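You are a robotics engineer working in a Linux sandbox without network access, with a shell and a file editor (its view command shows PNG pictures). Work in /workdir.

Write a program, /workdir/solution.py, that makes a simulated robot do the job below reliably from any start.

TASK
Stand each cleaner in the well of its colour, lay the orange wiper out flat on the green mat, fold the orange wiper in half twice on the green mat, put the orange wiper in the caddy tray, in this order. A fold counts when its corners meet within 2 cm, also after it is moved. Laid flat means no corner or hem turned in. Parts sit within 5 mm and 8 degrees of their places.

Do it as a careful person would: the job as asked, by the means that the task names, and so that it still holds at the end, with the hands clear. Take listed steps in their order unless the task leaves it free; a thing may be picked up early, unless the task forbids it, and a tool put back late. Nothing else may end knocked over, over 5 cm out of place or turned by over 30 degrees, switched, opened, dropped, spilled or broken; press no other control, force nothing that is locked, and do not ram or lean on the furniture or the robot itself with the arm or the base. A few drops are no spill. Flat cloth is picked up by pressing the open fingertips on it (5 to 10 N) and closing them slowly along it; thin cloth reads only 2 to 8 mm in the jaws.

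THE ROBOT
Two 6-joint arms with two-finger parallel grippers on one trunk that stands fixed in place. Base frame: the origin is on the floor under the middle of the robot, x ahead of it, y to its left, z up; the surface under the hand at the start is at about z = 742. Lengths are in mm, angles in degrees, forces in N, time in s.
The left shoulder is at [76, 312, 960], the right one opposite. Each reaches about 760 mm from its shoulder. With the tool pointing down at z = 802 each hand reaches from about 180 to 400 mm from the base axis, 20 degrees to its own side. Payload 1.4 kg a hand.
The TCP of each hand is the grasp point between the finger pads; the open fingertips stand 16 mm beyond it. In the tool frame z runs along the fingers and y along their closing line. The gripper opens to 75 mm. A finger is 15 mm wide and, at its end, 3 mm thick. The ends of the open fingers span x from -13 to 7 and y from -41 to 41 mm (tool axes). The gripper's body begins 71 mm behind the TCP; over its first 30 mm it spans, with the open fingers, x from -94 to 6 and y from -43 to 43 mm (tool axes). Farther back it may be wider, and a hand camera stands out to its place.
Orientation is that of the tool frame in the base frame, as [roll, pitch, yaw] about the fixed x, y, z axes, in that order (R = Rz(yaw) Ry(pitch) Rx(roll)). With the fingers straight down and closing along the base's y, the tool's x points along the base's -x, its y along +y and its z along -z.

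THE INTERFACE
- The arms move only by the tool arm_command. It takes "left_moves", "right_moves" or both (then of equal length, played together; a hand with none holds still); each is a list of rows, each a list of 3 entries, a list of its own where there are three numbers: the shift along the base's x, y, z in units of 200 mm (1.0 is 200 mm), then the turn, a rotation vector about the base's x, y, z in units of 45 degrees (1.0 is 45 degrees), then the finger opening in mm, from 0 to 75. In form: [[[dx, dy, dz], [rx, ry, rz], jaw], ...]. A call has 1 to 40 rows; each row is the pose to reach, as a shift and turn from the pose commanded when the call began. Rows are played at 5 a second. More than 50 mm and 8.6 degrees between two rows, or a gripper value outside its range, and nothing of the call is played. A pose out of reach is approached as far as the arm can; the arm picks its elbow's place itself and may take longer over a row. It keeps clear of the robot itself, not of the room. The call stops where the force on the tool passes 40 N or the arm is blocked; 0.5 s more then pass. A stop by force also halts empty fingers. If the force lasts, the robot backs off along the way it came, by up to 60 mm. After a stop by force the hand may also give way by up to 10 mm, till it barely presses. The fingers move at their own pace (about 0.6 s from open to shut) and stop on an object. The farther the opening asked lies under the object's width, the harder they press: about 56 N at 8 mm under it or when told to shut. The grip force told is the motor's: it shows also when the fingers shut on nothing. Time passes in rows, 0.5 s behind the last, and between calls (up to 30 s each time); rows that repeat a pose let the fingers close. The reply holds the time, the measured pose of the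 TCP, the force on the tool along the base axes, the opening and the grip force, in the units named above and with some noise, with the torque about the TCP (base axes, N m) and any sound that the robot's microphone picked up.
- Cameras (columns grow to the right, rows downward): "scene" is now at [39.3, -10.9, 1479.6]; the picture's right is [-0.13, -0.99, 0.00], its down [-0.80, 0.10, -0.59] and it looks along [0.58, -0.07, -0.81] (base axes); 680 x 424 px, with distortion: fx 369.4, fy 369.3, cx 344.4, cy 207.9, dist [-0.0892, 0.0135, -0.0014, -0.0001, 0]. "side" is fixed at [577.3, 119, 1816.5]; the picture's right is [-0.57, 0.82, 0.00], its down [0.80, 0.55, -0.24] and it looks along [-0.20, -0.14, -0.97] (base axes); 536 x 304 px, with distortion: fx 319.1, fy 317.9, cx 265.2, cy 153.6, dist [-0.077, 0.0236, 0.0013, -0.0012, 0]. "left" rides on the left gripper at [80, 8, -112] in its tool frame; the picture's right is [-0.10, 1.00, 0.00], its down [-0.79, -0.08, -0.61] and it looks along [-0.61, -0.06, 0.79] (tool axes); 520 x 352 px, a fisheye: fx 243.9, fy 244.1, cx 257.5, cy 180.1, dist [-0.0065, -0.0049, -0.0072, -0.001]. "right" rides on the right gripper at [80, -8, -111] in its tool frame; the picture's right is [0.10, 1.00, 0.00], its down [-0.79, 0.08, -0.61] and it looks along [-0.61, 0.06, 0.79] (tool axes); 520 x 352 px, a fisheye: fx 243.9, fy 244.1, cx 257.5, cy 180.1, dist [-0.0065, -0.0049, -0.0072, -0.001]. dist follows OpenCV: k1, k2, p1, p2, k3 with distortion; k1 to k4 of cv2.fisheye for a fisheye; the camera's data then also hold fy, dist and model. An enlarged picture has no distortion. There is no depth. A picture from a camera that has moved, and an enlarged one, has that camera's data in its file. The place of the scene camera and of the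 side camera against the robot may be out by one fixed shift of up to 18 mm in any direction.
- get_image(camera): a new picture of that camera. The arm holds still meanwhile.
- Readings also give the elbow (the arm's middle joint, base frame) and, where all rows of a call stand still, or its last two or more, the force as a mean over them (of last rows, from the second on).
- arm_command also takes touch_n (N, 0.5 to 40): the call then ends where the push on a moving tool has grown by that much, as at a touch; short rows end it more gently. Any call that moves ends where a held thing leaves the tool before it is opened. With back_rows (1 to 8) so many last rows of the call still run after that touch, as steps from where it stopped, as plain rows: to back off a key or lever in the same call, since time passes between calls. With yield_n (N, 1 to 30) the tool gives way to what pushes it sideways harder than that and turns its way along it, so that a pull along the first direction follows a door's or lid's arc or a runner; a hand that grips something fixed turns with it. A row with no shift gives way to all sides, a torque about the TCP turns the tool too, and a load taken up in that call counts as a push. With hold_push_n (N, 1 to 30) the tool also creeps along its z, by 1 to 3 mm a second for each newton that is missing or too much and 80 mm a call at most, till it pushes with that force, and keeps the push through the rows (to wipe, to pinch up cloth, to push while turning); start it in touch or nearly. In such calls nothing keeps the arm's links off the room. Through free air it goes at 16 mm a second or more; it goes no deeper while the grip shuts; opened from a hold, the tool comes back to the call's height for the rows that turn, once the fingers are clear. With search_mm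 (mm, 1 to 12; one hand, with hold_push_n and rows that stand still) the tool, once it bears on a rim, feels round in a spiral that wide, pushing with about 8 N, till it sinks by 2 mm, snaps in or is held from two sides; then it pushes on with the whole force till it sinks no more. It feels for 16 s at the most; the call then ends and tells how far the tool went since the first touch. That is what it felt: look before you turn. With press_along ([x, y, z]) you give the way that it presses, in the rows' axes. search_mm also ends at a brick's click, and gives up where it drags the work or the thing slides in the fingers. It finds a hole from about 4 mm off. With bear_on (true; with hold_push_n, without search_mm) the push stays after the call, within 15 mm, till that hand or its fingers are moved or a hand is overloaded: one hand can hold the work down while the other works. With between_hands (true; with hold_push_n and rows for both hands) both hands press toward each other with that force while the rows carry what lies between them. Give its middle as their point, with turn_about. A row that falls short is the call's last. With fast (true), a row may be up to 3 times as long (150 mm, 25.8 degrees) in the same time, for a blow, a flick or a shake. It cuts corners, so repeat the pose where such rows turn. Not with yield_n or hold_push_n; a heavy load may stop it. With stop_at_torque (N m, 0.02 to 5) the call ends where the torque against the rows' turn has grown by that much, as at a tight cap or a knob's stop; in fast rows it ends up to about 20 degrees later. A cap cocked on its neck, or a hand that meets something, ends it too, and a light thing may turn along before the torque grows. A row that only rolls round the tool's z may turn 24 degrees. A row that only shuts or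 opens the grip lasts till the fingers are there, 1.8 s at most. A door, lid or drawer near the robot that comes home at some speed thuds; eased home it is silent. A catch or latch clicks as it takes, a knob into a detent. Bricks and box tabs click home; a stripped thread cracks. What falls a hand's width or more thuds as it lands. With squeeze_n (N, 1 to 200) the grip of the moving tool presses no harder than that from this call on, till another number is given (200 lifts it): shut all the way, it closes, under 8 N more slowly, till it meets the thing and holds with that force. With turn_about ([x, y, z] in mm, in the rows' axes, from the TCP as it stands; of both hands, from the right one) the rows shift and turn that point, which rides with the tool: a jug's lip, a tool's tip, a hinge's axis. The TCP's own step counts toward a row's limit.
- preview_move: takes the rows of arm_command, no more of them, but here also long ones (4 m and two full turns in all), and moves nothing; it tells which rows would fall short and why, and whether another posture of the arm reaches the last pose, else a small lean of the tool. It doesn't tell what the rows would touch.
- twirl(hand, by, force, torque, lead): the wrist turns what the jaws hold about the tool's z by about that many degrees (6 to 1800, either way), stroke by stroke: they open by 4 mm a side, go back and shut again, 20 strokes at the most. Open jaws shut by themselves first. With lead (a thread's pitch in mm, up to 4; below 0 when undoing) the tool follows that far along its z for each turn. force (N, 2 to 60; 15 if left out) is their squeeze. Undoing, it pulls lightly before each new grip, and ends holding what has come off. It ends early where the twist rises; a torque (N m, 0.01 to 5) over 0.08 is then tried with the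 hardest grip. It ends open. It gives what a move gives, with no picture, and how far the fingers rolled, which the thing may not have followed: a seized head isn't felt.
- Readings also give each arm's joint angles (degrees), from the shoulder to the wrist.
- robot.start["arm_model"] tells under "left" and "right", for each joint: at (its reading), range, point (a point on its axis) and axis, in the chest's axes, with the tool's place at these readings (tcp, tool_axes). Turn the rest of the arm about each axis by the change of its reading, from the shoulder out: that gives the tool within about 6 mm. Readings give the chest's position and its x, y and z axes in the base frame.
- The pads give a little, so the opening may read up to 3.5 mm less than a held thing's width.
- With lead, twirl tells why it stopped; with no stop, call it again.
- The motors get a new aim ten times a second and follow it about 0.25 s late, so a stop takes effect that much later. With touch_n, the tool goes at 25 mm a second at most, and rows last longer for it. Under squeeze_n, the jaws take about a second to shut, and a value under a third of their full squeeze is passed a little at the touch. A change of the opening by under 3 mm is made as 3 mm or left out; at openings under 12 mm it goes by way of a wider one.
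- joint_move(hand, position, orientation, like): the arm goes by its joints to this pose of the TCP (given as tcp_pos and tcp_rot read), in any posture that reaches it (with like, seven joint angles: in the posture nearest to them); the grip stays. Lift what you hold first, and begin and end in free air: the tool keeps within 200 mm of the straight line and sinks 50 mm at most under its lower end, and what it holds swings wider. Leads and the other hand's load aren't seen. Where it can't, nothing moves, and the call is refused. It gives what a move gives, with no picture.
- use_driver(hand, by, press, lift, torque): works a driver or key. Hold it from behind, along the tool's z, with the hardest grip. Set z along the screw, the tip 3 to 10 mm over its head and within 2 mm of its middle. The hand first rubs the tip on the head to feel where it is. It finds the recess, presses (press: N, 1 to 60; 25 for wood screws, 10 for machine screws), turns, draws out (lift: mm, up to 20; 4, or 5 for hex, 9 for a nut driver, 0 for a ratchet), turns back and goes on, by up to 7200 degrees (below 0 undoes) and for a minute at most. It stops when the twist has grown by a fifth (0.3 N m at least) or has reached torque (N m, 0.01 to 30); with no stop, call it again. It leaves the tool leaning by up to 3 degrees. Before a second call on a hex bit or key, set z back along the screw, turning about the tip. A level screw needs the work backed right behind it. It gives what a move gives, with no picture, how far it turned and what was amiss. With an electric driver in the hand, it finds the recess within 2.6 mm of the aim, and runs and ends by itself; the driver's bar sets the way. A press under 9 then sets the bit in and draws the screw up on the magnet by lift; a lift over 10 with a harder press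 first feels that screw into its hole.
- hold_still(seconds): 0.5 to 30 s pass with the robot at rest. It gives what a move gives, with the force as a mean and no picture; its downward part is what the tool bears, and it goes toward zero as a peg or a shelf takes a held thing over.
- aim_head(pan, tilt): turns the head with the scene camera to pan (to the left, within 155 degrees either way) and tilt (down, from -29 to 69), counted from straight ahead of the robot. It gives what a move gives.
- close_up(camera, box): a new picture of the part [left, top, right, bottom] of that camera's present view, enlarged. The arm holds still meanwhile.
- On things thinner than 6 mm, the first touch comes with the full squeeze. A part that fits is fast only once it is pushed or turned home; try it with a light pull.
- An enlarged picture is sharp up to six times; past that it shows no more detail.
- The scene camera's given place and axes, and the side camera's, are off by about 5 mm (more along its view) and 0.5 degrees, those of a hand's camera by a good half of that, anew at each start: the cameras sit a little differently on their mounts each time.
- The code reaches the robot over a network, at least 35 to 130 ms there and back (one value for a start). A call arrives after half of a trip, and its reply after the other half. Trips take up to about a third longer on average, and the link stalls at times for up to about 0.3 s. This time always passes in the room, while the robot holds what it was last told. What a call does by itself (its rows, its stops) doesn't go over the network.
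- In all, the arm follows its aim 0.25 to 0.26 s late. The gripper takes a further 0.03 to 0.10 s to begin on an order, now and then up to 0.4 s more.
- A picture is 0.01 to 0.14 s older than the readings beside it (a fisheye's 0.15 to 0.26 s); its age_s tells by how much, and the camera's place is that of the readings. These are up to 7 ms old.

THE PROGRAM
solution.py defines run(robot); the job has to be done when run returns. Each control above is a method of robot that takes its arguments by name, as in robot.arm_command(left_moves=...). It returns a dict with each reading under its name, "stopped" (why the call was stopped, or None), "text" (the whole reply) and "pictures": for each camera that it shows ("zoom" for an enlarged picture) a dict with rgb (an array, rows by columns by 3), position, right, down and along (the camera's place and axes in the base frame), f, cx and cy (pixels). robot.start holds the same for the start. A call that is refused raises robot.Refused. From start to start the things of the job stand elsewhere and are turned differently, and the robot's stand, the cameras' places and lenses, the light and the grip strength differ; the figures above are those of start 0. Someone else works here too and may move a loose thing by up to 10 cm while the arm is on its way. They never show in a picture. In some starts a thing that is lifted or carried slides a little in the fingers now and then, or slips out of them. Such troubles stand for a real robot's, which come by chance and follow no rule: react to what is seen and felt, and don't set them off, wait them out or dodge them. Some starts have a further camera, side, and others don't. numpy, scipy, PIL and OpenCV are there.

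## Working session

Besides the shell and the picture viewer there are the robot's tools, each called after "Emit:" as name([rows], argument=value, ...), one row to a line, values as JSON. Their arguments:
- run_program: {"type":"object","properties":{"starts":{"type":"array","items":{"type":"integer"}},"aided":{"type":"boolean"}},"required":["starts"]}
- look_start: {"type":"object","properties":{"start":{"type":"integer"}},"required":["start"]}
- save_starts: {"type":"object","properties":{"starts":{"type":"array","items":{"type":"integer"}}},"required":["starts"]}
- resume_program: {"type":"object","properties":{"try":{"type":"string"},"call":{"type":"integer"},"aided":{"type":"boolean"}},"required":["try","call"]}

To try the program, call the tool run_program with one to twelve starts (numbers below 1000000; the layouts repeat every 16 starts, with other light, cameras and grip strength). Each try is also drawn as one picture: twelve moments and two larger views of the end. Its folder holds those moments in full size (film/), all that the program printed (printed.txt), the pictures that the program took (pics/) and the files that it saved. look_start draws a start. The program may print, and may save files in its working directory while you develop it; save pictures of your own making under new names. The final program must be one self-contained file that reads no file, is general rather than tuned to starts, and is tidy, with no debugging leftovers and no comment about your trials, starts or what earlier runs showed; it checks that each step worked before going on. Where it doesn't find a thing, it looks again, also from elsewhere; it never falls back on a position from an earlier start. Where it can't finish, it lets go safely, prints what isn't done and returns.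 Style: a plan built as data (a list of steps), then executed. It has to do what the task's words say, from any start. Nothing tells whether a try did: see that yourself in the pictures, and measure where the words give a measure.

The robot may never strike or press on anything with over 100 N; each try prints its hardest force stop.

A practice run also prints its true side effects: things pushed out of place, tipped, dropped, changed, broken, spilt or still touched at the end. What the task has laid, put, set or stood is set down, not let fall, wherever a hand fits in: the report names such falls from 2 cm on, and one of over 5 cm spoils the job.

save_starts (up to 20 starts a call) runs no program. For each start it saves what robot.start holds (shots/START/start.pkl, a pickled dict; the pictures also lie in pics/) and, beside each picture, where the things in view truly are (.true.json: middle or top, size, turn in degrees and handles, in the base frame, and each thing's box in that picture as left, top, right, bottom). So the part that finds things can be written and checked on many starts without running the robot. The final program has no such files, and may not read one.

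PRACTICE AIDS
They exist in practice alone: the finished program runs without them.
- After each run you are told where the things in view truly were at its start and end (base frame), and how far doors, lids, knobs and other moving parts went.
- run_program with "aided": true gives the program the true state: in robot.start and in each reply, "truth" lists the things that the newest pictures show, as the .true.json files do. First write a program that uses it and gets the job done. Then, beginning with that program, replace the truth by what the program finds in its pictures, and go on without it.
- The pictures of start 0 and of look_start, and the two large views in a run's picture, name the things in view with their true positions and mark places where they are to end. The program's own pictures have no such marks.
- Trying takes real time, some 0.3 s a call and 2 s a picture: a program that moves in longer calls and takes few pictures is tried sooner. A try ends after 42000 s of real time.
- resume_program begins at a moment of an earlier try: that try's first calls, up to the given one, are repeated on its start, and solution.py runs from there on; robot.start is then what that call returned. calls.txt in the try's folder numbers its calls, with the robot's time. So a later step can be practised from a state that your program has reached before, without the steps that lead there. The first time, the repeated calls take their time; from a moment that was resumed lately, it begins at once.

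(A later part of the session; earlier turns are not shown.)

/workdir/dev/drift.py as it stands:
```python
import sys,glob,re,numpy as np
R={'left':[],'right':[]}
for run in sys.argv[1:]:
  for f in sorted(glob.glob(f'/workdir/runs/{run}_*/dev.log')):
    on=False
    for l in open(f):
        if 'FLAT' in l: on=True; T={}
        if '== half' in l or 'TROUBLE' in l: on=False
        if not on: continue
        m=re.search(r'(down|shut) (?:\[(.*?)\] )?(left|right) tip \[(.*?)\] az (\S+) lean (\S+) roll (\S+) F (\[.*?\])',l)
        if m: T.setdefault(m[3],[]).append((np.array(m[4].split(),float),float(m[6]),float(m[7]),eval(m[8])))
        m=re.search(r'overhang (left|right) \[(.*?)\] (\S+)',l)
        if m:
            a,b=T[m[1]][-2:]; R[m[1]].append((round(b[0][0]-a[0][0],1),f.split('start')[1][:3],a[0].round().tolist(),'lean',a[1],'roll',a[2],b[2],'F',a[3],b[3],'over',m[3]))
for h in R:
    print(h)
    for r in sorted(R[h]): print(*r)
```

```bash
cd /workdir && cat src/60_cloth.py src/70_spread.py
```

```text
# ---------------------------------------------------------------- the wiper

# How to set the open fingertips down to either side of a spot. The hand's azimuth may be off by about play, or by a
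# whole period. With sweep 0 the fingers meet at the spot; with 1 or -1 the one to the left or right stays where it
# is, and the other, lowered by a roll of the hand, comes to it.
Hold = namedtuple("Hold", "spot azimuth play opening sweep period roll", defaults=(56, 0, 180, 0))
Stance = namedtuple("Stance", "pose opening shift")


class Outline:
    """The wiper's outline on the table, anticlockwise, a point every 2 mm."""

    def __init__(self, picture):
        cloth = largest(mask_of(picture, "orange"))
        points = picture.places(outline(cloth), MAT_Z + 3)
        if len(points) < 40:
            raise Trouble("the wiper is not to be seen")
        points = ndimage.gaussian_filter1d(points, 1.0, axis=0, mode="wrap")
        if cv2.contourArea(np.float32(points), True) < 0:
            points = points[::-1]
        closed = np.vstack([points, points[:1]])
        walked = np.cumsum(vec(0, length(np.diff(closed, axis=0))))
        steps = np.arange(0, walked[-1], 2.0)
        self.points = np.stack([np.interp(steps, walked, closed[:, k]) for k in (0, 1)], axis=-1)
        self.share = cv2.contourArea(np.float32(self.points)) / WIPER_SIZE ** 2
        self.middle = self.points.mean(axis=0)
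        self.bend = self.turning(15)
        self.plain = self.plainness(picture, ndimage.binary_erosion(cloth))

    def __getitem__(self, k):
        return self.points[k % len(self.points)]

    def turning(self, span):
        """By how many degrees the outline turns at each of its points."""
        k = np.arange(len(self.points))
        return wrap(heading(self[k + span] - self[k]) - heading(self[k] - self[k - span]))

    def plainness(self, picture, cloth):
        """From 0 to 1 for each point: a hem on the mat has the wiper's plain colour, a fold has lights and shades."""
        k = np.arange(len(self.points))
        band = self.points + np.multiply.outer(np.arange(2.5, 20, 1.5), leftward(unit(self[k + 3] - self[k - 3])))
        plain = np.median(picture.rgb[cloth], axis=0)
        shade = length(cv2.GaussianBlur((picture.rgb - plain) * cloth[..., None], (0, 0), 1.2)) / length(plain)
        return np.interp(sample(shade, picture.pixels(at_height(band, MAT_Z + 3))).max(axis=0), (0.05, 0.13), (1, 0))

    def inward(self, k):
        return unit(leftward(unit(self[k + 18] - self[k]) - unit(self[k - 18] - self[k])))

    def corners(self):
        """The places where the outline comes to a point, each with how far it is from a clean right angle."""
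        peaks = (self.bend == ndimage.maximum_filter1d(self.bend, 25, mode="wrap")) & (self.bend > 45)
        flaw = 0.6 * abs(self.bend - 90) + 0.7 * np.maximum(65 - self.turning(5), 0)
        return [(k, flaw[k]) for k in np.flatnonzero(peaks)]

    def straight_from(self, k, way):
        """The far end of the nearly straight stretch that runs from point k one way, and its worth."""
        best = (-np.inf, k)
        for count in range(40, 175):
            end = (k + way * count) % len(self.points)
            chord = self[end] - self[k]
            bulge = abs((self[k + way * np.arange(count)] - self[k]) @ leftward(unit(chord))).max()
            if length(chord) > WIPER_SIZE + 12 or bulge > 36:
                break
            best = max(best, (length(chord) - 4 * bulge + 0.6 * min(self.bend[end], 90), end))
        return best[::-1]

    def quad(self, ahead):
        """Where the lines along its four sides meet, seen toward ahead: near right, far right, far left, near left."""
        yaw = ahead + wrap(cv2.minAreaRect(np.float32(self.points))[2] - ahead, 90)
        normals = toward(yaw + vec(180, 270, 0, 90))
        out = self.points @ normals.T
        nearest, lines = np.argmax(out - out.max(axis=0), axis=1), []
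        for side, normal in enumerate(normals):
            points = self.points[nearest == side]
            along = points @ leftward(normal)
            points = points[abs(along - (along.max() + along.min()) / 2) < 0.42 * np.ptp(along) + 1]
            way, point = cv2.fitLine(np.float32(points), cv2.DIST_L1, 0, 0.01, 0.01).reshape(2, 2)
            normal = leftward(way) if abs(way @ normal) < 0.5 else normal
            lines.append(vec(normal, -normal @ point))
        meets = np.cross(lines, np.roll(lines, -1, axis=0))
        return meets[:, :2] / meets[:, 2:]

    def ends(self, ahead):
        """Its points that stand out farthest toward the corners of its quad."""
        corners = self.quad(ahead)
        outward = unit(corners - np.roll(corners, 1, axis=0)) + unit(corners - np.roll(corners, -1, axis=0))
        return np.argmax(self.points @ outward.T, axis=0)

    def nearest(self, place):
        return self.points[np.argmin(length(self.points - place[..., None, :]), axis=-1)]


class Wiper:
    """Seeing, pinching and carrying the orange wiper."""

    def __init__(self, bench):
        self.bench, self.rig = bench, bench.rig

    def outline(self):
        area = at_height(self.bench.on_mat(vec(-215, -215, 260, 260), vec(-380, 260, -380, 260)), MAT_Z)
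        picture = self.rig.look_at("scene", area)
        SEEN(self, picture, Outline(picture))  #dev
        return Outline(picture)

    def stance(self, hand, hold, walls=()):
        """The way, nearest to the one wished for, to set both fingertips on the table; or None."""
        turns, tips = (grid.ravel() for grid in np.meshgrid(np.arange(-180, 180, 5.0), np.arange(-35, 36, 5.0)))
        off = wrap(turns, hold.period)
        ahead = toward(hold.azimuth + off)
        rots = turn(at_height(hold.roll * (hold.sweep or 1) * ahead, 0)) @ tool(hold.azimuth + turns, tips)
        shifts = at_height(hold.opening / 2 * hold.sweep * leftward(ahead), 0)
        poses = tip_pose(at_height(hold.spot, MAT_Z + 2), rots)
        room = np.min([self.rig.arms[hand].room(shifted(poses, shift)) for shift in (0, shifts + 26 * UP, 26 * UP)], axis=0)
        cost = (abs(off) * 10 / hold.play + 1.5 * np.maximum(abs(off) - hold.play, 0) + 0.5 * abs(tips)
                + 0.1 * abs(wrap(hold.azimuth + turns) + 45 * SIDE[hand]) + 3 * np.maximum(min(14, 2 + hold.play) - room, 0))
        body = np.vstack([gripper_points(hold.opening) + [0, side * hold.opening / 4, 0] for side in {hold.sweep, -hold.sweep}])
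        halfway = self.bench.cheapest(hand, shifted(poses, shifts / 2), np.where(room > 4, cost, np.inf), body, walls)
        if halfway is None:
            return None
        shift = at_height(tip_of(halfway)[:2] - hold.spot, 0)
        return Stance(shifted(halfway, -shift), hold.opening, 2 * shift)

    def stances(self, holds):
        walls, found, limbs = walls_between({hand: hold.spot for hand, hold in holds.items()}), {}, []
        for hand in sorted(holds, key=lambda hand: -holds[hand].spot[0]):
            found[hand] = self.stance(hand, holds[hand], walls[hand] + limbs)
            if not found[hand]:
                raise Trouble("the wiper lies where the hands have no room")
            pose, _, shift = found[hand]
            limbs = [Link(start - lift, end - lift, radius) for lift in (0 * UP, shift + 30 * UP)
                     for start, end, radius in self.rig.arms[hand].limbs(shifted(pose, lift))]
        return found

    def hover(self, stances, height=13):
        """Bring the fingertips to rest just above their spots."""
        self.bench.travel({hand: shifted(stance.pose, (height + 13) * UP) for hand, stance in stances.items()},
                          {hand: stance.opening for hand, stance in stances.items()})
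        self.rig.settle({hand: shifted(stance.pose, height * UP) for hand, stance in stances.items()})

    def bear(self, tracks, force, jaws=None):
        """Play rows while the hands press on the table; tell whether a fold that gave way ended them early."""
        stopped = self.rig.play(tracks, jaws, hold_push_n=force, press_along=[0, 0, -1])
        if stopped and "left the tool" not in stopped:
            raise Trouble(f"a hand has met something: {stopped}")
        return bool(stopped)

    def press(self, hands, force, rows=8):
        for count in (rows, 3, 3, 3):
            self.bear({hand: [self.rig.reading(hand)] * count for hand in hands}, force)
            if all(self.rig.state[hand + "_ft_force"][2] > force / 2 for hand in hands):
                return

    def rub(self, shifts, force=2, opening=None):
        """Move the hands along the table while they press on it."""
        shares = np.linspace(0, 1, 3 + int(max(map(length, shifts.values())) / 7))[1:]
        self.bear({hand: [shifted(self.rig.reading(hand), vec(share * shift, 0)) for share in shares]
                   for hand, shift in shifts.items()}, force, opening and dict.fromkeys(shifts, shares * opening))

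    def slide(self, goals, force=2):
        """Rub the fingertips to their goals; the soft arms stay behind at first."""
        for _ in range(3):
            misses = {hand: goal - self.rig.tip(hand)[:2] for hand, goal in goals.items()}
            if max(map(length, misses.values())) > 3:
                self.rub({hand: miss + 2 * unit(miss) for hand, miss in misses.items()}, force)

    def raise_hands(self, hands, height=30):
        self.rig.try_move({hand: shifted(self.rig.pose(hand), height * UP) for hand in hands}, step=15)

    def pinch(self, stances, height=13):
        self.hover(stances, height)
        return self.nip(stances)

    def nip(self, stances):
        """Press the open fingertips on the cloth, shut them and lift a little; tell whether all have cloth."""
        rig = self.rig
        self.press(stances, 8, 7)
        for hand in stances: HAND(hand, f'down {tip_of(stances[hand].pose)}')  #dev
        for hand in stances:
            rig.arms[hand].lower(0.4 * np.clip(rig.tip(hand)[2] - MAT_Z - 3, -6, 6))
        for _ in range(4):
            jaws = {hand: vec(np.linspace(max(rig.width(hand), 7), 7, 7), 0, 0, 0) for hand in stances}
            tracks = {hand: [shifted(rig.reading(hand), stance.shift * (jaws[hand][0] - jaw) / stance.opening)
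                             for jaw in jaws[hand]] for hand, stance in stances.items()}
            if not self.bear(tracks, 8, jaws):
                break
        for hand in stances: HAND(hand, 'shut')  #dev
        self.raise_hands(stances)
        LOG('NIP', [rig.width(hand) for hand in stances])  #dev
        return self.holds(stances)

    def holds(self, hands=HANDS):
        return all(self.rig.jaw[hand] == 0 and self.rig.width(hand) > 0.5 for hand in hands)

    def lead(self, legs, step=30, stiffness=(0, 0, 0)):
        """Lead the hands along; each leg tells for each of them where its fingertips are to be and its wished turn."""
        rig = self.rig
        routes = {hand: [rig.pose(hand)] for hand in legs[0]}
        for start, end in zip([{hand: Pose(rig.tip(hand), rig.pose(hand).rot) for hand in routes}] + legs, legs):
            count = 1 + int(max(max(length(end[hand].pos - start[hand].pos) / 70,
                                    length(turn_between(start[hand].rot, end[hand].rot)) / 20) for hand in routes))
            for share in np.arange(1, count + 1) / count:
                wishes = {hand: between(start[hand], end[hand], share) for hand in routes}
                walls, limbs = walls_between({hand: wish.pos for hand, wish in wishes.items()}), []
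                for hand in sorted(routes, key=lambda hand: -wishes[hand].pos[0]):
                    pose = self.bench.aloft(hand, *wishes[hand], walls=walls[hand] + limbs, opening=rig.jaw[hand] + 4,
                                            after=routes[hand][-1], stiffness=stiffness)
                    routes[hand].append(shifted(pose, rig.jaw[hand] / 2 * abs(pose.rot[2, 1]) * UP))
                    limbs = rig.arms[hand].limbs(pose)
        rig.move({hand: route[1:] for hand, route in routes.items()}, step)

    def let_go(self, hands=HANDS):
        """Bring what the hands hold down to the mat, open them and draw them aside."""
        rig, bench = self.rig, self.bench
        laden = [hand for hand in hands if self.holds([hand])]
        if laden:
            middle = np.mean([rig.tip(hand) for hand in laden], axis=0)
            shift = (np.clip(middle[:2], bench.mat - 70, bench.mat + 70) - middle[:2]) * (middle[2] > MAT_Z + 60)
            with contextlib.suppress(Trouble):
                self.lead([{hand: Pose(at_height(rig.tip(hand)[:2] + shift, z), rig.pose(hand).rot) for hand in laden}
                           for z in (middle[2], MAT_Z + 20)])
        rig.stand({hand: [max(rig.jaw[hand], opening) for opening in (20, 40)] for hand in hands})
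        bench.park(*sorted(hands, key=lambda hand: rig.tip(hand)[0]))


class Spreader(Wiper):
    """Opening the crumpled wiper and laying it out flat."""

    HEM = (0, 2.5, 1.5)  # a held hem bends over the fingertips, but buckles if the hand leans or swivels
    INSET = 22  # a hem is held this far from its corners

    def __init__(self, bench):
        super().__init__(bench)
        self.last_held, self.shares, self.mishaps, self.top_only = [], [0.0], 0, False
        self.laid, self.stroked = False, 0

    def target(self):
        """The place on the mat for the flat wiper, where both hands can work on it."""
        y = self.bench.mat[1]
        return vec(np.interp(y, (-245, -150), (384, 392)), np.clip(-110, y - 25, y + 33))

    def drag(self, shape):
        """Lift the wiper by one end and draw it across the mat, so that a corner trails behind."""
        rig, (_, y) = self.rig, self.bench.mat
        free = (np.min([length(shape.points - place) for place in self.last_held], axis=0) if self.last_held
                else length(shape.points - shape.middle) - 0.5 * np.maximum(shape.points[:, 0] - shape.middle[0], 0))
        k = np.argmax(free + 0.3 * np.clip(shape.bend, 0, 90) - 2 * np.maximum(215 - shape.points[:, 0], 0)
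                      - 2 * np.maximum(shape.points[:, 1] - y - 170, 0))
        hold = Hold(shape[k] + (45 if shape.turning(5)[k] > 50 else 22) * shape.inward(k), heading(shape.inward(k)) - 90, 60)
        if not self.pinch(self.stances({"right": hold})):
            self.last_held = [hold.spot]
            raise Trouble("the fingers have missed the wiper")
        way = 1 if len(self.last_held) == 1 and self.last_held[0][1] < y - 200 else -1
        lane = y - 75 + (np.clip(-130 - y, 0, 80) if way < 0 else 0)
        path = [at_height(rig.tip("right"), 950)] + [vec(345, lane + way * along, MAT_Z + height) for along, height in
                                                     ((-245, 420), (-135, 365), (232, 40), (245, 18))]
        legs = [{"right": Pose(tip, tool(azimuth_of(rig.pose("right")), 0))} for tip in path]
        self.lead(legs[:2], 36)
        self.lead(legs[2:], 36)
        self.last_held = [rig.tip("right")[:2]]
        self.let_go(["right"])

    def hold_at(self, shape, k, end, way):
        """How to take, at point k, the stretch of the outline that runs from there one way to another point."""
        square, play, bend = heading(shape[end] - shape[k]) + 90 * way, 10 if shape.share > 0.62 else 25, shape.bend[k]
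        along = min(self.INSET, max(32, length(shape[end] - shape[k]) / 2 - 65))
        k += way * (int(along / 2) if bend > 40 else 12 if bend < -10 else 0)
        inward = square + np.clip(wrap(heading(shape[k + 16 * way] - shape[k]) + 90 * way - square), -play, play)
        if self.top_only and bend < 115:
            return Hold(shape[k] + 34 * toward(inward), inward - 90, 25, 52, sweep=1)
        spot = shape[k] + 14 * toward(inward)
        return Hold(spot + [np.clip(240 - spot[0], 0, 16), 0], inward - 90, play, 52, sweep=1, roll=3)

    def hems(self, shape):
        """Stretches of the outline that may be one hem, as worth, first point, last point and way; the best first."""
        def freedom(k):
            return min([240] + [length(shape[k] - place) for place in self.last_held])

        def plain(k, end, way):
            return np.take(shape.plain, k + way * np.arange(way * (end - k) % len(shape.plain) + 1), mode="wrap").mean()

        found = []
        for (k, flaw), way in itertools.product(shape.corners(), (1, -1)):
            end, worth = shape.straight_from(k, way)
            skew = abs(wrap(heading(shape[end] - shape[k]) - 90, 180))
            found.append((0.25 * worth + 0.12 * freedom(k) + 0.08 * freedom(end) + 0.25 * min(freedom(k) + freedom(end) - 200, 0)
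                          + 70 * plain(k, end, way) + 20 * plain(k - 20, k + 20, 1) - flaw - 0.15 * skew, k, end, way))
        if shape.share > 0.62:
            ends = shape.ends(0)
            sides = shape[np.roll(ends, -1)] - shape[ends]
            for k, end, side, opposite in zip(ends, np.roll(ends, -1), sides, np.roll(sides, 2, axis=0)):
                found.append((length(side - opposite) / 2 - 0.2 * abs(wrap(heading(side) + 90))
                              + 0.5 * min(max(freedom(k), freedom(end)), 180), k, end, 1))
        return sorted(found, reverse=True)

    def pair(self, shape):
        """Stances at both ends of a hem that the hands can get at squarely, or None."""
        best = 45, None
        for worth, k, end, way in self.hems(shape):
            holds = dict(zip(HANDS, sorted([self.hold_at(shape, k, end, way), self.hold_at(shape, end, k, -way)],
                                           key=lambda hold: -hold.spot @ toward(115))))
            left, span = holds["left"], holds["right"].spot - holds["left"].spot
            way = 1 if toward(left.azimuth) @ span > 0 else -1
            holds["left"] = left._replace(azimuth=left.azimuth + 90 - 90 * way, sweep=way, period=360)
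            if worth > best[0] and length(span) > 95:
                with contextlib.suppress(Trouble):
                    stances = self.stances(holds)
                    worth -= sum(0.6 * max(abs(wrap(azimuth_of(stances[hand].pose) - hold.azimuth, hold.period)) - hold.play, 0)
                                 for hand, hold in holds.items())
                    if worth > best[0]:
                        best = worth, stances
        if best[1]: LOG('PAIR', best[0]); MARK([tip_of(s.pose)[:2] for s in best[1].values()])  #dev
        return best[1]

    def stretch(self):
        """Draw the hands apart till the cloth between them is taut; tell how far apart they are then."""
        rig = self.rig
        for rows in (8, 20, 20):
            before = rig.tip("right")
            rig.stand({"right": [0] * rows}, hold_push_n=3, press_along=unit(at_height(before - rig.tip("left"), 0)).tolist())
            gap = length(rig.tip("right") - rig.tip("left"))
            LOG('stretch', length(rig.tip("right") - before), 'gap', gap)  #dev
            if not self.holds():
                raise Trouble("the wiper has slipped out of the fingers")
            if length(rig.tip("right") - before) < 2.2 * rows or gap > 380:
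                break
        return gap

    def lay(self, stances):
        """Take the wiper up with both hands, let it hang open and draw it onto the mat, away from the robot."""
        rig, target = self.rig, self.target()
        if not self.pinch(stances):
            raise Trouble("the fingers have missed the wiper")
        span = rig.tip("left") - rig.tip("right")
        azimuths = {hand: azimuth_of(rig.pose(hand)) + wrap(90 - heading(span)) for hand in HANDS}
        leans = {hand: lean_of(rig.pose(hand)) for hand in HANDS}
        square = {"left": -88, "right": 88 if azimuths["right"] > -10 else -88}

        def leg(x, height, tilt=0, over=0.7):
            """A hand that gripped askew has to be askew the other way when the wiper has turned over."""
            y = target[1] + max(132 - self.INSET - gap / 2, 0)
            skews = {hand: over * np.clip(wrap(azimuths[hand] - 90, 180), -30, 30) for hand in HANDS}
            return {hand: Pose(vec(x, y + SIDE[hand] * gap / 2, MAT_Z + height),
                               turn([0, tilt, 0]) @ tool(square[hand] - skews[hand], leans[hand]))
                    for hand in HANDS}

        def drop():
            return np.hypot(258, max(304 - 2 * self.INSET - gap, 0))

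        gap = length(span) - 3
        self.lead([{hand: Pose(at_height(rig.tip(hand), MAT_Z + 120), rig.pose(hand).rot) for hand in HANDS},
                   leg(330, drop() + 40, over=0)], 36, self.HEM)
        if gap < WIPER_SIZE - 16 - 2 * self.INSET:
            gap = self.stretch() - 5
        JAWS(self, 'hang')  #dev
        end = target[0] + (108 if gap < 280 else 60)
        self.lead([leg(205, drop() + 15, over=0)], 25, self.HEM)
        rig.wait(0.8)
        CURTAIN(self, 'near')  #dev
        self.lead([leg(250, drop() - 15, over=0), leg(end - 14, 45, 10), leg(end, 14, 5)], 26, self.HEM)
        CURTAIN(self, 'low')  #dev
        self.last_held = [rig.tip(hand)[:2] for hand in HANDS]
        rig.stand(dict.fromkeys(HANDS, [12, 24]))
        self.lead([leg(end + 18, 11)], 10)
        rig.stand({"right": [16, 8, 0, 0]})
        self.lead([{**leg(end + 46, height, -8), "right": leg(end + 18, 11)["right"]} for height in (6, 50)], 10)
        self.uncurl()
        self.bench.park(*HANDS)
        self.laid, self.stroked = True, 0

    def uncurl(self):
        """The pinch has creased the hem, so that it would curl up. Bend it the other way, and smooth it outward."""
        rig = self.rig
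        spot, rot = rig.tip("right")[:2], rig.pose("right").rot

        def leg(back, height, tilt):
            slant = 18 * (back > 0)
            return {"right": Pose(at_height(spot - back * toward(-slant), MAT_Z + height),
                                  turn(-slant * back / 50 * UP) @ turn([0, tilt, 0]) @ rot)}

        LOG('REGRIP', rig.width('right'))  #dev
        if self.holds(["right"]):
            self.lead([leg(16, 28, 0), leg(46, 48, 10), leg(76, 42, 22), leg(100, 8, 32)], 20, self.HEM)
            self.lead([leg(84, 32, 20), leg(60, 44, 10), leg(30, 38, 8), leg(-4, 16, 8)], 20, self.HEM)
        rig.stand({"right": [12, 24]})
        self.lead([leg(-28, 8, -8), leg(-28, 50, -8)], 10)

    def strokes(self, shape):
        """A hand, its stance and its run-up for each blunt corner of a nearly flat wiper.

        A corner that is turned in lies on top at the far hem, where it can be stroked open, but below at the near one.
        The far right corner is left alone: it would stay bent, and it is the one that ends uppermost."""
        corners, found = shape.quad(0), []
        near, far = (((11, 18), (7, 60)), ((0, 0), (11, 60)), ((0, 0), (0, 0)))[min(self.stroked, 2)]
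        for corner, (least, most), hands in zip(corners, (near, (0, 0), far, near), (HANDS[::-1], HANDS[::-1], HANDS, HANDS)):
            gaps, diagonal = length(shape.points - corner), unit(corners.mean(axis=0) - corner)
            inward = unit(shape.points[gaps < gaps.min() + 2].mean(axis=0) - corner + max(25 - gaps.min(), 0) * diagonal)
            hold = Hold(corner + 31 * inward, heading(inward) - 90, 12, 74, sweep=1, roll=-1.5)
            if self.laid and least < gaps.min() < most and shape.share > 0.86:
                found += [(hand, stance, vec(max(2 * gaps.min() - 40, 0) * inward, 0))
                          for hand in hands if (stance := self.stance(hand, hold))][:1]
        return found

    def stroke(self, hand, stance, run_up):
        """Hold the wiper down with one finger, and smooth a corner outward with the other."""
        rig = self.rig
        self.hover({hand: Stance(shifted(stance.pose, 0.86 * stance.shift + run_up), 10, 0)}, 16)
        self.press([hand], 5)
        HAND(hand, f'stroke {tip_of(stance.pose) + .86 * stance.shift}')  #dev
        shares = np.minimum(np.arange(1, 11) / 8, 1)
        self.bear({hand: [shifted(rig.reading(hand), -0.86 * share * stance.shift) for share in shares]}, 5,
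                  {hand: 10 + shares * (stance.opening - 10)})
        rig.try_move({hand: [shifted(rig.pose(hand), shift) for shift in (6 * UP, 6 * UP - run_up, 45 * UP - run_up)]}, 10)
        PEEK(self, 'stroked', hand)  #dev
        self.bench.park(hand)

    def is_flat(self, shape=None):
        """Each pinch leaves a crease, so the corners may be a little blunter after each try at a nearly flat wiper."""
        shape = shape or self.outline()
        corners = shape.quad(0)
        hems = np.roll(corners, -1, axis=0) - corners
        flaw = max(300 * (0.99 - shape.share), *length(shape.nearest(corners) - corners) + [0, 3, 2, 0])
        LOG('sides', length(hems), 'cuts', length(shape.nearest(corners) - corners), 'flaw', flaw)  #dev
        return (self.laid and flaw < min(9.5 + sum(share > 0.9 for share in self.shares), 18)
                and abs(heading(hems[0] - hems[2])) < 15 and abs(shape.points - self.bench.mat).max() < MAT_SIZE / 2 + 25
                and not self.strokes(shape))

    def open_up(self, shape):
        """Make one move that brings the wiper nearer to lying flat."""
        LIMIT(self)  #dev
        strokes = self.strokes(shape)
        self.stroked += 1
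        if strokes:
            TAG('stroke')  #dev
            for stroke in strokes:
                self.stroke(*stroke)
            return
        # A finger that comes from outside takes all layers. Where the wiper lies double, or where that got no
        # farther, both fingers come down on the top layer.
        stuck = not self.top_only and shape.share < min(self.shares[-1] + 0.05, 0.82)
        self.top_only = len(self.last_held) == 2 and (stuck or 0.42 < shape.share < 0.56)
        LOG('top only', self.top_only)  #dev
        stances = self.last_held and self.mishaps < (5 if shape.share > 0.7 else 2) and self.pair(shape)
        TAG('lay' if stances else 'drag')  #dev
        self.mishaps, self.laid = self.mishaps + 1, False
        if stances:
            self.lay(stances)
        else:
            self.drag(shape)
        self.shares.append(shape.share)
        self.mishaps = 0

    def spread(self):
        for _ in range(12):
            shape = self.outline()
            if self.is_flat(shape):
                return
            self.open_up(shape)
```

```bash
cd /workdir && cat src/80_fold.py src/90_plan.py
```

```text
class Folder(Spreader):
    """Folding the flat wiper and putting it in the tray."""

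    def __init__(self, bench):
        super().__init__(bench)
        self.rolls = {"left": 0.0, "right": 0.3}  # these make both fingertips bear alike
        self.lean, self.open_corner = 0.0, None

    def overhang(self, hand, ahead):
        """How much farther the wiper's edge runs ahead of the fingers that hold it than back from them."""
        picture = self.rig.look(hand)
        cloth = ndimage.binary_opening(mask_of(picture, "orange"), iterations=3)
        points = picture.places(np.argwhere(cloth)[:, ::-1], MAT_Z + 3) - self.rig.tip(hand)[:2]
        spans = np.sort(points[(abs(points @ leftward(ahead)) < 45) & (length(points) < 172)] @ ahead)
        if len(spans) < 200:
            raise Trouble(f"the {hand} hand's camera does not show the wiper")
        LOG('overhang', hand, spans[[4, -5]], spans[[4, -5]].sum()); SHOT(picture, 'over', extra=dict(place=self.rig.tip(hand), inward=-SIDE[hand] * leftward(ahead)))  #dev
        return spans[4] + spans[-5] - 3  # the far hem is curled up, and so looks farther

    def take_middles(self, edges):
        """Pinch the side edges in their middles. A hand drifts toward the fingertip that bears harder."""
        ahead = leftward(unit(edges["right"] - edges["left"]))
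        self.laid = False
        for depth in (9, 13, 17):
            stances = self.stances({hand: Hold(edge - depth * SIDE[hand] * leftward(ahead), heading(ahead) - 90 * SIDE[hand],
                                               3, 49, period=360, roll=self.rolls[hand] * SIDE[hand])
                                    for hand, edge in edges.items() if not self.holds([hand])})
            self.pinch(stances)
            for hand, stance in stances.items():
                self.rolls[hand] += 0.12 * np.clip((self.rig.tip(hand) - tip_of(stance.pose))[:2] @ ahead, -8, 8)
            LOG('ROLLS', self.rolls)  #dev
            if self.holds():
                break
        if not self.holds() or max([abs(self.overhang(hand, ahead)) for hand in HANDS]) > 14:
            raise Trouble("the fingers have missed the middle of the wiper")

    def fold_once(self):
        """Lift the wiper along its middle, so that its halves hang side by side, and draw it down onto the mat.

        The right hand keeps its end of the crease for the next fold."""
        rig, corners, y = self.rig, self.outline().quad(0), self.bench.mat[1]
        # It is mostly the far hem that is curled and so looks short.
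        self.take_middles({hand: near + (0.15 * length(far - near) + 0.35 * WIPER_SIZE) * unit(far - near)
                           for hand, (near, far) in (("left", corners[:1:-1]), ("right", corners[:2]))})
        gap, run = length(rig.tip("left") - rig.tip("right")), np.clip(self.bench.tray[0][0] - 245, 52, 70)
        leans = {hand: lean_of(rig.pose(hand)) for hand in HANDS}

        def leg(ahead, height, tilt=0):
            return {hand: Pose(vec(333 + ahead, np.clip(-200, y - 25, y + 12) + SIDE[hand] * gap / 2, MAT_Z + height),
                               turn([0, tilt, 0]) @ tool(-90 * SIDE[hand], leans[hand])) for hand in HANDS}

        self.lead([{hand: Pose(at_height(rig.tip(hand), MAT_Z + 160), rig.pose(hand).rot) for hand in HANDS},
                   leg(-125, 160), leg(-125, 138)], 22, self.HEM)
        rig.wait(0.6)
        JAWS(self, 'hang')  #dev
        if not self.holds():
            raise Trouble("the wiper has slipped out of the fingers")
        self.lead([leg(-92, 115), leg(-43, 79, 8), leg(21, 27, 25), leg(run, 17, 25)], 22, self.HEM)
        JAWS(self, 'laid')  #dev
        self.last_held, self.lean = [rig.tip(hand)[:2] for hand in HANDS], leans["right"]
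        self.leave_crease("left")

    def leave_crease(self, hand):
        tip, rot = self.rig.tip(hand), self.rig.pose(hand).rot
        self.rig.stand({hand: [15, 30]})
        self.lead([{hand: Pose(tip + shift, rot)} for shift in ([22, 0, 9], [30, 0, 53])], 20)
        self.bench.park(hand)

    def fold_again(self):
        """Lead the right end of the crease, low and on a half circle, to its left end: the fold rolls along behind it."""
        rig, corner, (goal, start) = self.rig, self.outline().quad(0)[3], self.last_held
        centre, radius, left = (goal + start) / 2, length(goal - start) / 2, unit(goal - start)

        def leg(swing, reach, height, tilt=-25):
            azimuth = heading(left) - swing
            return {"right": Pose(at_height(centre - reach * radius * toward(azimuth), MAT_Z + height),
                                  turn(vec(tilt * toward(azimuth), 0)) @ tool(azimuth, self.lean))}

        self.lead([leg(4, 1, 40, 5), leg(15, 0.97, 48, -15)] + [leg(swing, 0.95, 40) for swing in range(30, 151, 15)]
                  + [leg(160, 0.98, 32), leg(169, 1, 22)], 16, (0, 1, 0))
        if not self.holds(["right"]):
            raise Trouble("the wiper has slipped out of the fingers")
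        TAG('swung')  #dev
        # The upper corners still stand out over the hem. They move to the left as much as the crease moves ahead.
        offsets = (self.outline().points - corner) @ np.array([leftward(left), left]).T
        offsets = offsets[offsets[:, 0] > offsets[:, 0].max() - 12]
        short, long = np.clip(offsets[np.argmax(offsets.sum(axis=1))], (0, -65), (55, -5)) + [4, -6]
        LOG('short', short, 'long', long); HAND('right')  #dev
        end = shifted(rig.pose("right"), -vec((long + 1.06 * short) * left + short * leftward(left), 0))
        rig.settle({"right": self.bench.aloft("right", tip_of(end), end.rot)})
        VIEW(self, 'laid'); HAND('right')  #dev
        self.leave_crease("right")
        self.open_corner = corner

    def lip(self, hand):
        """The end of the hand's lower finger."""
        pose = self.rig.pose(hand)
        return pose.pos + pose.rot @ vec(0, SIDE[hand] * self.rig.width(hand) / 2, 16)

    @staticmethod
    def scoop(hand, place, height, way, roll=55, opening=30):
        """The pose that puts the lip over a place, with the hand rolled so that its fingers point one way."""
        rot = turn(vec(-roll * leftward(way), 0)) @ tool(heading(way) + 90 * SIDE[hand], 0)
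        return Pose(at_height(place, MAT_Z + height) - rot @ vec(0, SIDE[hand] * opening / 2, 16), rot)

    def is_half(self):
        shape = self.outline()
        corners = shape.quad(0)
        sides, cuts = length(np.roll(corners, -1, axis=0) - corners), length(shape.nearest(corners) - corners)
        LOG('half?', sides, cuts)  #dev
        return (self.holds(["right"]) and 0.45 < shape.share < 0.53
                and all(abs(sides - [150, 294, 147, 298]) < [11, 16, 10, 9]) and all(cuts[[0, 3]] < [12, 18]))

    def is_quarter(self):
        shape = self.outline()
        corners = shape.quad(0)
        sides, cuts = length(np.roll(corners, -1, axis=0) - corners), length(shape.nearest(corners) - corners)
        LOG('quarter?', sides, cuts, self.open_corner is not None and corners[3] - self.open_corner)  #dev
        return (self.open_corner is not None and length(corners[3] - self.open_corner) < 18
                and 0.22 < shape.share < 0.27 and abs(sides - 149).max() < 11 and cuts[3] < 11)

    def is_stowed(self):
        (tray, yaw), rig = self.bench.tray, self.rig
        picture = rig.look_at("scene", at_height(tray + 190 * toward(yaw + vec(45, 135, 225, 315)), FLOOR_Z))
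        points = picture.places(outline(largest(mask_of(picture, "orange"))), FLOOR_Z + 20)
        SHOT(picture, 'tray', extra=dict(mat=self.bench.mat, border=points, tray=self.bench.tray)); DIST('== tray 0.0', self.bench)  #dev
        return len(points) > 40 and abs((points - tray) @ toward(yaw + vec(0, 90)).T).max() < 104

    def gather(self, edge, inward):
        """Slip the right hand's lip under the round crease, and shut the fingers on it."""
        rig, hand = self.rig, "right"
        self.bench.travel({hand: self.scoop(hand, edge - 16 * inward, 28, inward)}, {hand: 36})
        rig.settle({hand: self.scoop(hand, edge - 10 * inward, 12, inward, opening=36)})
        self.press([hand], 3)
        floor = self.lip(hand)[2] - 2.4
        self.slide({hand: edge + 11 * inward + (rig.tip(hand) - self.lip(hand))[:2]}, 3)
        jaws = [30, 24, 18, 13, 0, 0]
        track = [self.scoop(hand, edge + depth * inward, floor - MAT_Z + height, inward, opening=jaw)
                 for depth, height, jaw in zip((12, 13, 13, 13, 13, 13), (3, 4, 5, 6, 7, 7), jaws)]
        rig.play({hand: list(map(rig.arms[hand].told, track))}, {hand: jaws})
        rig.move({hand: self.scoop(hand, edge + 8 * inward, 14, inward, 15, 0)}, 10)

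    def stow(self):
        """Take the folded wiper by its last crease, swing it round and draw it over the rim into the tray."""
        rig, shape = self.rig, self.outline()
        corners = shape.quad(0)
        way = leftward(unit(corners[0] - corners[1]))
        self.gather(shape.nearest(corners[:2].mean(axis=0)), -way)
        PEEK(self, 'taken', 'right')  #dev
        if not self.holds(["right"]):
            raise Trouble("the fingers have missed the crease")
        (tray, yaw), rot = self.bench.tray, rig.pose("right").rot
        across, grip = toward(yaw + 90), rig.tip("right")[:2]
        pivot = grip + max(grip[1] - self.bench.mat[1] - 58, -100) * way + 12 * leftward(way)
        legs = [(pivot + 113 * toward(heading(way) + swivel - 6), 16, min(swivel, 165)) for swivel in range(0, 193, 24)]
        legs += [(tray + left * across + near * leftward(across), height, 165)
                 for left, near, height in ((-135, 9, 40), (-35, 9, 48), (22, 6, 28), (53, 4, 14))]
        for place, height, swivel in legs:
            self.lead([{"right": Pose(at_height(place, MAT_Z + height), turn(swivel * UP) @ rot)}], 16)
            if height == 48: VIEW(self, 'tow', pivot + [0, 70 + 3 * height]); JAWS(self, 'tow'); HAND('right')  #dev
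        rig.stand({"right": [14, 26]})
        self.raise_hands(["right"], 50)
        self.bench.park("right")


# ----------------------------------------------------------------- the plan

# A step is done when its check holds. Its action is tried so many times at most, and recover follows any trouble.
Step = namedtuple("Step", "name action check tries recover")


def plan(rig):
    bench = Bench(rig)
    caddy, wiper = Caddy(bench), Folder(bench)
    return [
        Step("find the green mat", bench.find_mat, lambda: bench.mat is not None, 3, bench.stand_back),
        Step("find the caddy", caddy.survey, lambda: caddy.row is not None, 3, bench.stand_back),
        Step("true up the arms", bench.true_arms, lambda: not bench.untrue, 4, bench.stand_back),
        Step("stand each cleaner in the well of its colour", caddy.fill, caddy.is_full, 12, bench.stand_back),
        Step("lay the wiper out flat on the mat", wiper.spread, wiper.is_flat, 24, wiper.let_go),
        Step("fold the wiper in half", wiper.fold_once, wiper.is_half, 16, wiper.let_go),
        Step("fold the wiper in half again", wiper.fold_again, wiper.is_quarter, 12, wiper.let_go),
        Step("put the wiper in the tray", wiper.stow, wiper.is_stowed, 8, wiper.let_go),
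    ]


def attempt(action):
    """Run an action; tell whether it went without trouble and did not answer no."""
    try:
        return action() in (None, True)
    except Trouble as trouble:
        print(f"Trouble: {trouble}.")
        LOG('TROUBLE', trouble); [HAND(h, 'trouble') for h in HANDS]; SHOT(_DEV['rig'].look('scene'), 'trouble'); TAG('trouble')  #dev
        return False


def execute(steps):
    """Work through the steps, always going on behind the last one whose check holds; tell which are left undone."""
    tries, now = [0] * len(steps), 0
    while now < len(steps) and tries[now] < steps[now].tries:
        tries[now] += 1
        BEGIN(steps[now])  #dev
        if attempt(steps[now].action) and attempt(steps[now].check):
            now += 1
        else:
            attempt(steps[now].recover)
            now = next((k + 1 for k in range(now, -1, -1) if attempt(steps[k].check)), 0)
    return steps[now:]


def run(robot):
    for step in execute(plan(Rig(robot))):
        print(f"Not done: {step.name}.")
```

```bash
cd /workdir && for s in 184 186 190 192 195 185; do echo "=== $s"; grep -E "TROUBLE|ROLLS|overhang|half\?|quarter\?" runs/100_start$s/dev.log | cut -c1-150; done; cd dev; python drift.py 100
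```

```text
=== 184
[345 t579] ROLLS {'left': np.float64(0.06141819800100523), 'right': np.float64(0.25664534751779916)}
[346 t579] overhang left [-131.5  133.9] 2.4
[347 t579] overhang right [-129.5  134.7] 5.2
[356 t595] half? [152.4 289.1 142.7 294.7] [7.  4.6 1.1 4.5]
[368 t612] quarter? [152.7 154.6 152.4 129. ] [3.6 3.9 5.1 0.3] [ 5.9 -2. ]
[372 t615] quarter? [152.6 154.9 152.5 128.5] [3.5 4.  5.2 0.6] [ 5.8 -2.3]
[373 t615] half? [152.7 154.8 152.3 128.9] [3.5 4.1 5.  0.3]
[392 t662] TROUBLE the fingers have missed the wiper
[483 t870] ROLLS {'left': np.float64(-0.004104099430540159), 'right': np.float64(0.32070251287448565)}
[484 t870] overhang left [-116.9  143.5] 26.6
[485 t870] overhang right [-119.2  135.7] 16.5
[485 t870] TROUBLE the fingers have missed the middle of the wiper
[491 t881] half? [257.2 294.4 257.6 292.5] [ 6.9 10.2  3.3  4.5]
=== 186
[266 t461] TROUBLE the fingers have missed the wiper
[351 t642] ROLLS {'left': np.float64(0.06552242244023967), 'right': np.float64(0.45119480665057315)}
[352 t642] overhang left [-123.1  136.5] 13.3
[353 t642] overhang right [-120.4  140.6] 20.1
[353 t642] TROUBLE the fingers have missed the middle of the wiper
[359 t652] half? [260.9 295.  267.  296.6] [ 6.2  1.5  2.9 10.2]
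[433 t805] TROUBLE the fingers have missed the wiper
[477 t896] ROLLS {'left': np.float64(-0.07156646383117271), 'right': np.float64(0.25840879856949484)}
[478 t896] overhang left [-130.9  124.7] -6.3
[479 t896] overhang right [-116.7  135.3] 18.5
[479 t896] TROUBLE the fingers have missed the middle of the wiper
[485 t908] half? [254.1 298.2 259.2 293.3] [ 3.8 10.   8.1  5.7]
[557 t1079] ROLLS {'left': np.float64(-0.07773562771411369), 'right': np.float64(0.49305900112419604)}
[558 t1079] overhang left [-133.3  134.5] 1.2
[559 t1079] overhang right [-120.7  135.6] 15.0
[569 t1096] half? [156.1 300.3 136.  293.9] [4.9 0.  4.8 5.2]
[574 t1103] half? [157.1 295.8 137.4 296.8] [5.7 2.9 4.8 5.5]
=== 190
[172 t208] TROUBLE the alcohol bottle does not go into its well
[476 t853] ROLLS {'left': np.float64(0.20823710878609242), 'right': np.float64(0.2445718976722379)}
[477 t853] overhang left [-134.2  136.9] 2.7
[478 t853] overhang right [-131.   134.8] 3.8
[487 t870] half? [128.1 293.4 145.3 305.2] [6.2 0.5 0.9 8.8]
[492 t877] half? [138.5 290.9 140.7 306. ] [5.9 1.4 0.2 9. ]
[598 t1094] ROLLS {'left': np.float64(0.09210524921029863), 'right': np.float64(0.5054138368358758)}
[599 t1094] overhang left [-118.1  146.1] 28.1
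[600 t1094] overhang right [-135.2  136.8] 1.6
[600 t1094] TROUBLE the fingers have missed the middle of the wiper
[606 t1104] half? [269.5 293.  265.  295.4] [ 8.2  5.  10.5  6.2]
[668 t1245] ROLLS {'left': np.float64(0.05306842804369006), 'right': np.float64(0.6664432801967557)}
[669 t1245] overhang left [-119.6  146.6] 27.0
[670 t1245] overhang right [-132.6  136.3] 3.7
[670 t1245] TROUBLE the fingers have missed the middle of the wiper
[676 t1255] half? [267.5 294.7 263.7 294.6] [ 8.2  4.8 13.9  5.5]
[678 t1255] TROUBLE time limit
=== 192
[431 t798] ROLLS {'left': np.float64(0.31674218787529146), 'right': np.float64(0.3548011995480127)}
[432 t798] overhang left [-134.9  139.7] 4.9
[433 t798] overhang right [-130.6  136.4] 5.9
[442 t814] half? [193.6 318.  113.3 285.7] [3.7 0.3 1.1 6.9]
[447 t821] half? [149.2 292.7 147.7 300.2] [6.7 1.4 0.7 6.8]
[512 t950] ROLLS {'left': np.float64(0.05170461383384001), 'right': np.float64(0.6219868034849082)}
[513 t950] overhang left [-134.4  139.6] 5.2
[514 t950] overhang right [-133.6  134.9] 1.2
[523 t966] half? [175.7 310.9 129.5 287.3] [3.5 2.8 0.9 4.4]
[528 t973] half? [148.3 294.8 150.3 299.9] [6.5 1.7 1.2 3.9]
=== 195
[355 t684] TROUBLE the wiper has slipped out of the fingers
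[468 t940] ROLLS {'left': np.float64(0.0529759082740987), 'right': np.float64(0.34260717353543374)}
[469 t940] overhang left [-134.6  121.3] -13.3
[470 t940] overhang right [-134.3  127.6] -6.7
[470 t940] TROUBLE the fingers have missed the middle of the wiper
[476 t951] half? [255.5 296.  247.3 288.5] [10.2  6.7  7.4  3.3]
=== 185
[273 t456] ROLLS {'left': np.float64(0.15932012386495764), 'right': np.float64(0.306152314677618)}
[274 t456] overhang left [-137.9  123.6] -14.3
[275 t456] overhang right [-131.2  139.3] 8.1
[275 t456] TROUBLE the fingers have missed the middle of the wiper
[281 t466] half? [268.6 291.7 255.2 291.5] [3.2 3.  4.8 2.5]
[347 t614] ROLLS {'left': np.float64(0.33502998034119247), 'right': np.float64(0.3915086808794494)}
[348 t614] overhang left [-133.2  136.7] 3.5
[349 t614] overhang right [-132.9  138.7] 5.8
[358 t632] half? [151.1 296.8 147.5 294.3] [ 6.  11.6  7.4  5.3]
[370 t648] quarter? [145.9 152.8 152.7 142.3] [2.3 2.  7.3 3.3] [1.  1.8]
left
-1.9 184 [373.0, 28.0, 744.0] lean -0.0 roll -0.2 -0.5 F [-2.4, 0.1, 10.3] [1.2, -4.0, 9.8] over 26.6
-1.9 186 [408.0, -11.0, 744.0] lean -10.5 roll 0.1 0.1 F [-1.0, 1.2, 7.7] [-4.2, 2.1, 7.7] over -6.3
-1.5 185 [387.0, -27.0, 744.0] lean 0.1 roll 0.5 0.6 F [2.2, -4.2, 11.0] [1.5, -4.7, 10.0] over 3.5
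-1.4 187 [382.0, 69.0, 742.0] lean 0.2 roll 0.2 0.4 F [-2.8, 1.0, 11.1] [-0.2, -1.6, 11.0] over 4.8
-1.4 189 [392.0, -15.0, 744.0] lean -10.4 roll 0.0 -0.0 F [0.6, -2.1, 7.8] [-3.7, 3.4, 9.2] over -0.8
-1.4 190 [395.0, 28.0, 746.0] lean 0.1 roll 0.3 -0.0 F [-2.2, 1.0, 9.9] [-1.4, -1.0, 10.3] over 27.0
-1.4 192 [387.0, 30.0, 744.0] lean -0.0 roll 0.7 1.4 F [-2.3, 1.5, 8.9] [2.0, -2.2, 10.8] over 5.2
-1.2 186 [382.0, -24.0, 745.0] lean -10.0 roll 0.3 0.7 F [-1.9, 1.5, 8.7] [-3.6, 1.5, 9.1] over 1.2
-0.9 190 [395.0, 30.0, 745.0] lean -0.3 roll 0.2 -0.2 F [-1.8, 2.1, 9.9] [-2.1, 1.6, 9.6] over 28.1
-0.8 191 [381.0, 19.0, 744.0] lean -0.3 roll -0.2 0.0 F [-1.3, 1.5, 9.9] [-3.1, 2.1, 8.7] over -0.5
-0.7 190 [401.0, 26.0, 744.0] lean 0.0 roll 0.3 0.1 F [-0.4, 0.9, 8.3] [-3.0, 1.6, 8.6] over 2.7
-0.2 184 [395.0, 11.0, 743.0] lean 0.2 roll 0.2 0.3 F [0.6, -2.2, 10.3] [-2.6, 1.4, 11.0] over 2.4
-0.1 185 [380.0, -25.0, 744.0] lean 0.0 roll -0.1 0.2 F [-0.2, 0.0, 9.0] [0.8, -1.9, 11.8] over -14.3
0.4 192 [398.0, 40.0, 744.0] lean -0.3 roll -0.1 0.5 F [-1.4, -0.7, 9.3] [-2.8, -0.1, 8.8] over 4.9
1.0 193 [375.0, -80.0, 744.0] lean -0.5 roll 0.0 0.7 F [0.2, -2.6, 9.8] [-3.0, 3.0, 9.4] over 7.1
1.1 186 [397.0, -25.0, 744.0] lean -5.3 roll 0.2 0.3 F [0.2, -1.6, 9.8] [-2.1, 0.7, 9.4] over 13.3
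1.5 195 [382.0, -23.0, 742.0] lean -0.3 roll -0.1 0.2 F [-1.8, 1.4, 8.9] [-3.0, 1.8, 9.0] over -13.3
2.0 188 [391.0, 80.0, 744.0] lean -5.2 roll -0.1 0.4 F [-2.5, -0.6, 10.6] [0.1, -1.6, 8.5] over 6.4
right
-4.2 187 [390.0, -205.0, 744.0] lean -0.2 roll -0.6 0.2 F [-1.3, 0.1, 10.5] [-1.6, 0.6, 10.8] over -3.4
-3.8 186 [378.0, -302.0, 745.0] lean -0.4 roll -0.4 0.6 F [-1.5, 1.9, 9.7] [-2.0, 1.7, 9.4] over 20.1
-2.4 195 [391.0, -297.0, 746.0] lean -0.1 roll -0.1 0.3 F [-2.1, 1.7, 9.8] [-1.2, 0.6, 8.8] over -6.7
-2.1 190 [399.0, -246.0, 744.0] lean -0.4 roll -0.7 -0.3 F [-2.6, 1.0, 10.9] [-1.9, 0.8, 9.8] over 3.7
-1.4 186 [379.0, -286.0, 746.0] lean 5.1 roll -0.3 -0.1 F [-1.7, 0.6, 13.1] [-0.1, 1.0, 10.1] over 18.5
-0.8 184 [383.0, -245.0, 743.0] lean -0.0 roll -0.3 0.1 F [-1.1, 1.1, 12.9] [-0.3, 2.3, 9.3] over 16.5
-0.8 190 [379.0, -249.0, 744.0] lean -0.3 roll -0.2 0.1 F [-1.7, 0.2, 11.7] [-1.3, 1.9, 11.0] over 3.8
-0.5 193 [378.0, -355.0, 744.0] lean -0.1 roll -0.2 0.1 F [-2.9, 0.6, 12.7] [-1.7, 2.8, 10.6] over 4.4
-0.3 189 [381.0, -287.0, 745.0] lean 4.9 roll 0.1 -0.3 F [-3.8, 0.9, 11.9] [-0.7, 0.0, 9.8] over -1.1
-0.1 185 [380.0, -301.0, 745.0] lean -0.3 roll -0.3 -0.3 F [-2.2, 0.5, 13.8] [-3.5, 0.7, 7.3] over 5.8
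-0.1 190 [399.0, -245.0, 744.0] lean -0.3 roll -0.2 0.1 F [-3.8, 0.5, 10.5] [-2.3, 0.1, 10.4] over 1.6
0.2 186 [381.0, -300.0, 746.0] lean -0.1 roll -0.3 -0.2 F [-2.4, 1.7, 8.8] [-0.4, 0.5, 9.6] over 15.0
0.6 191 [386.0, -254.0, 744.0] lean -0.4 roll -0.2 -0.4 F [-1.2, 2.0, 9.6] [0.2, 1.7, 10.3] over -1.1
0.8 185 [379.0, -299.0, 744.0] lean -0.4 roll -0.2 -0.6 F [-1.8, -0.2, 12.5] [0.4, 1.1, 9.3] over 8.1
1.2 188 [388.0, -195.0, 744.0] lean -0.0 roll -0.2 -1.1 F [-2.6, -0.4, 8.7] [-2.3, -0.5, 9.3] over -2.7
1.9 184 [400.0, -265.0, 745.0] lean -0.5 roll -0.0 -0.4 F [-1.5, 1.3, 11.2] [-1.6, 1.6, 8.8] over 5.2
2.4 192 [379.0, -247.0, 744.0] lean -0.4 roll -0.2 -1.0 F [-0.9, 0.7, 11.0] [-2.2, 0.9, 9.7] over 1.2
2.6 192 [388.0, -235.0, 744.0] lean -0.3 roll 0.2 -0.4 F [-1.2, 1.3, 10.2] [-2.6, 0.2, 8.8] over 5.9
```

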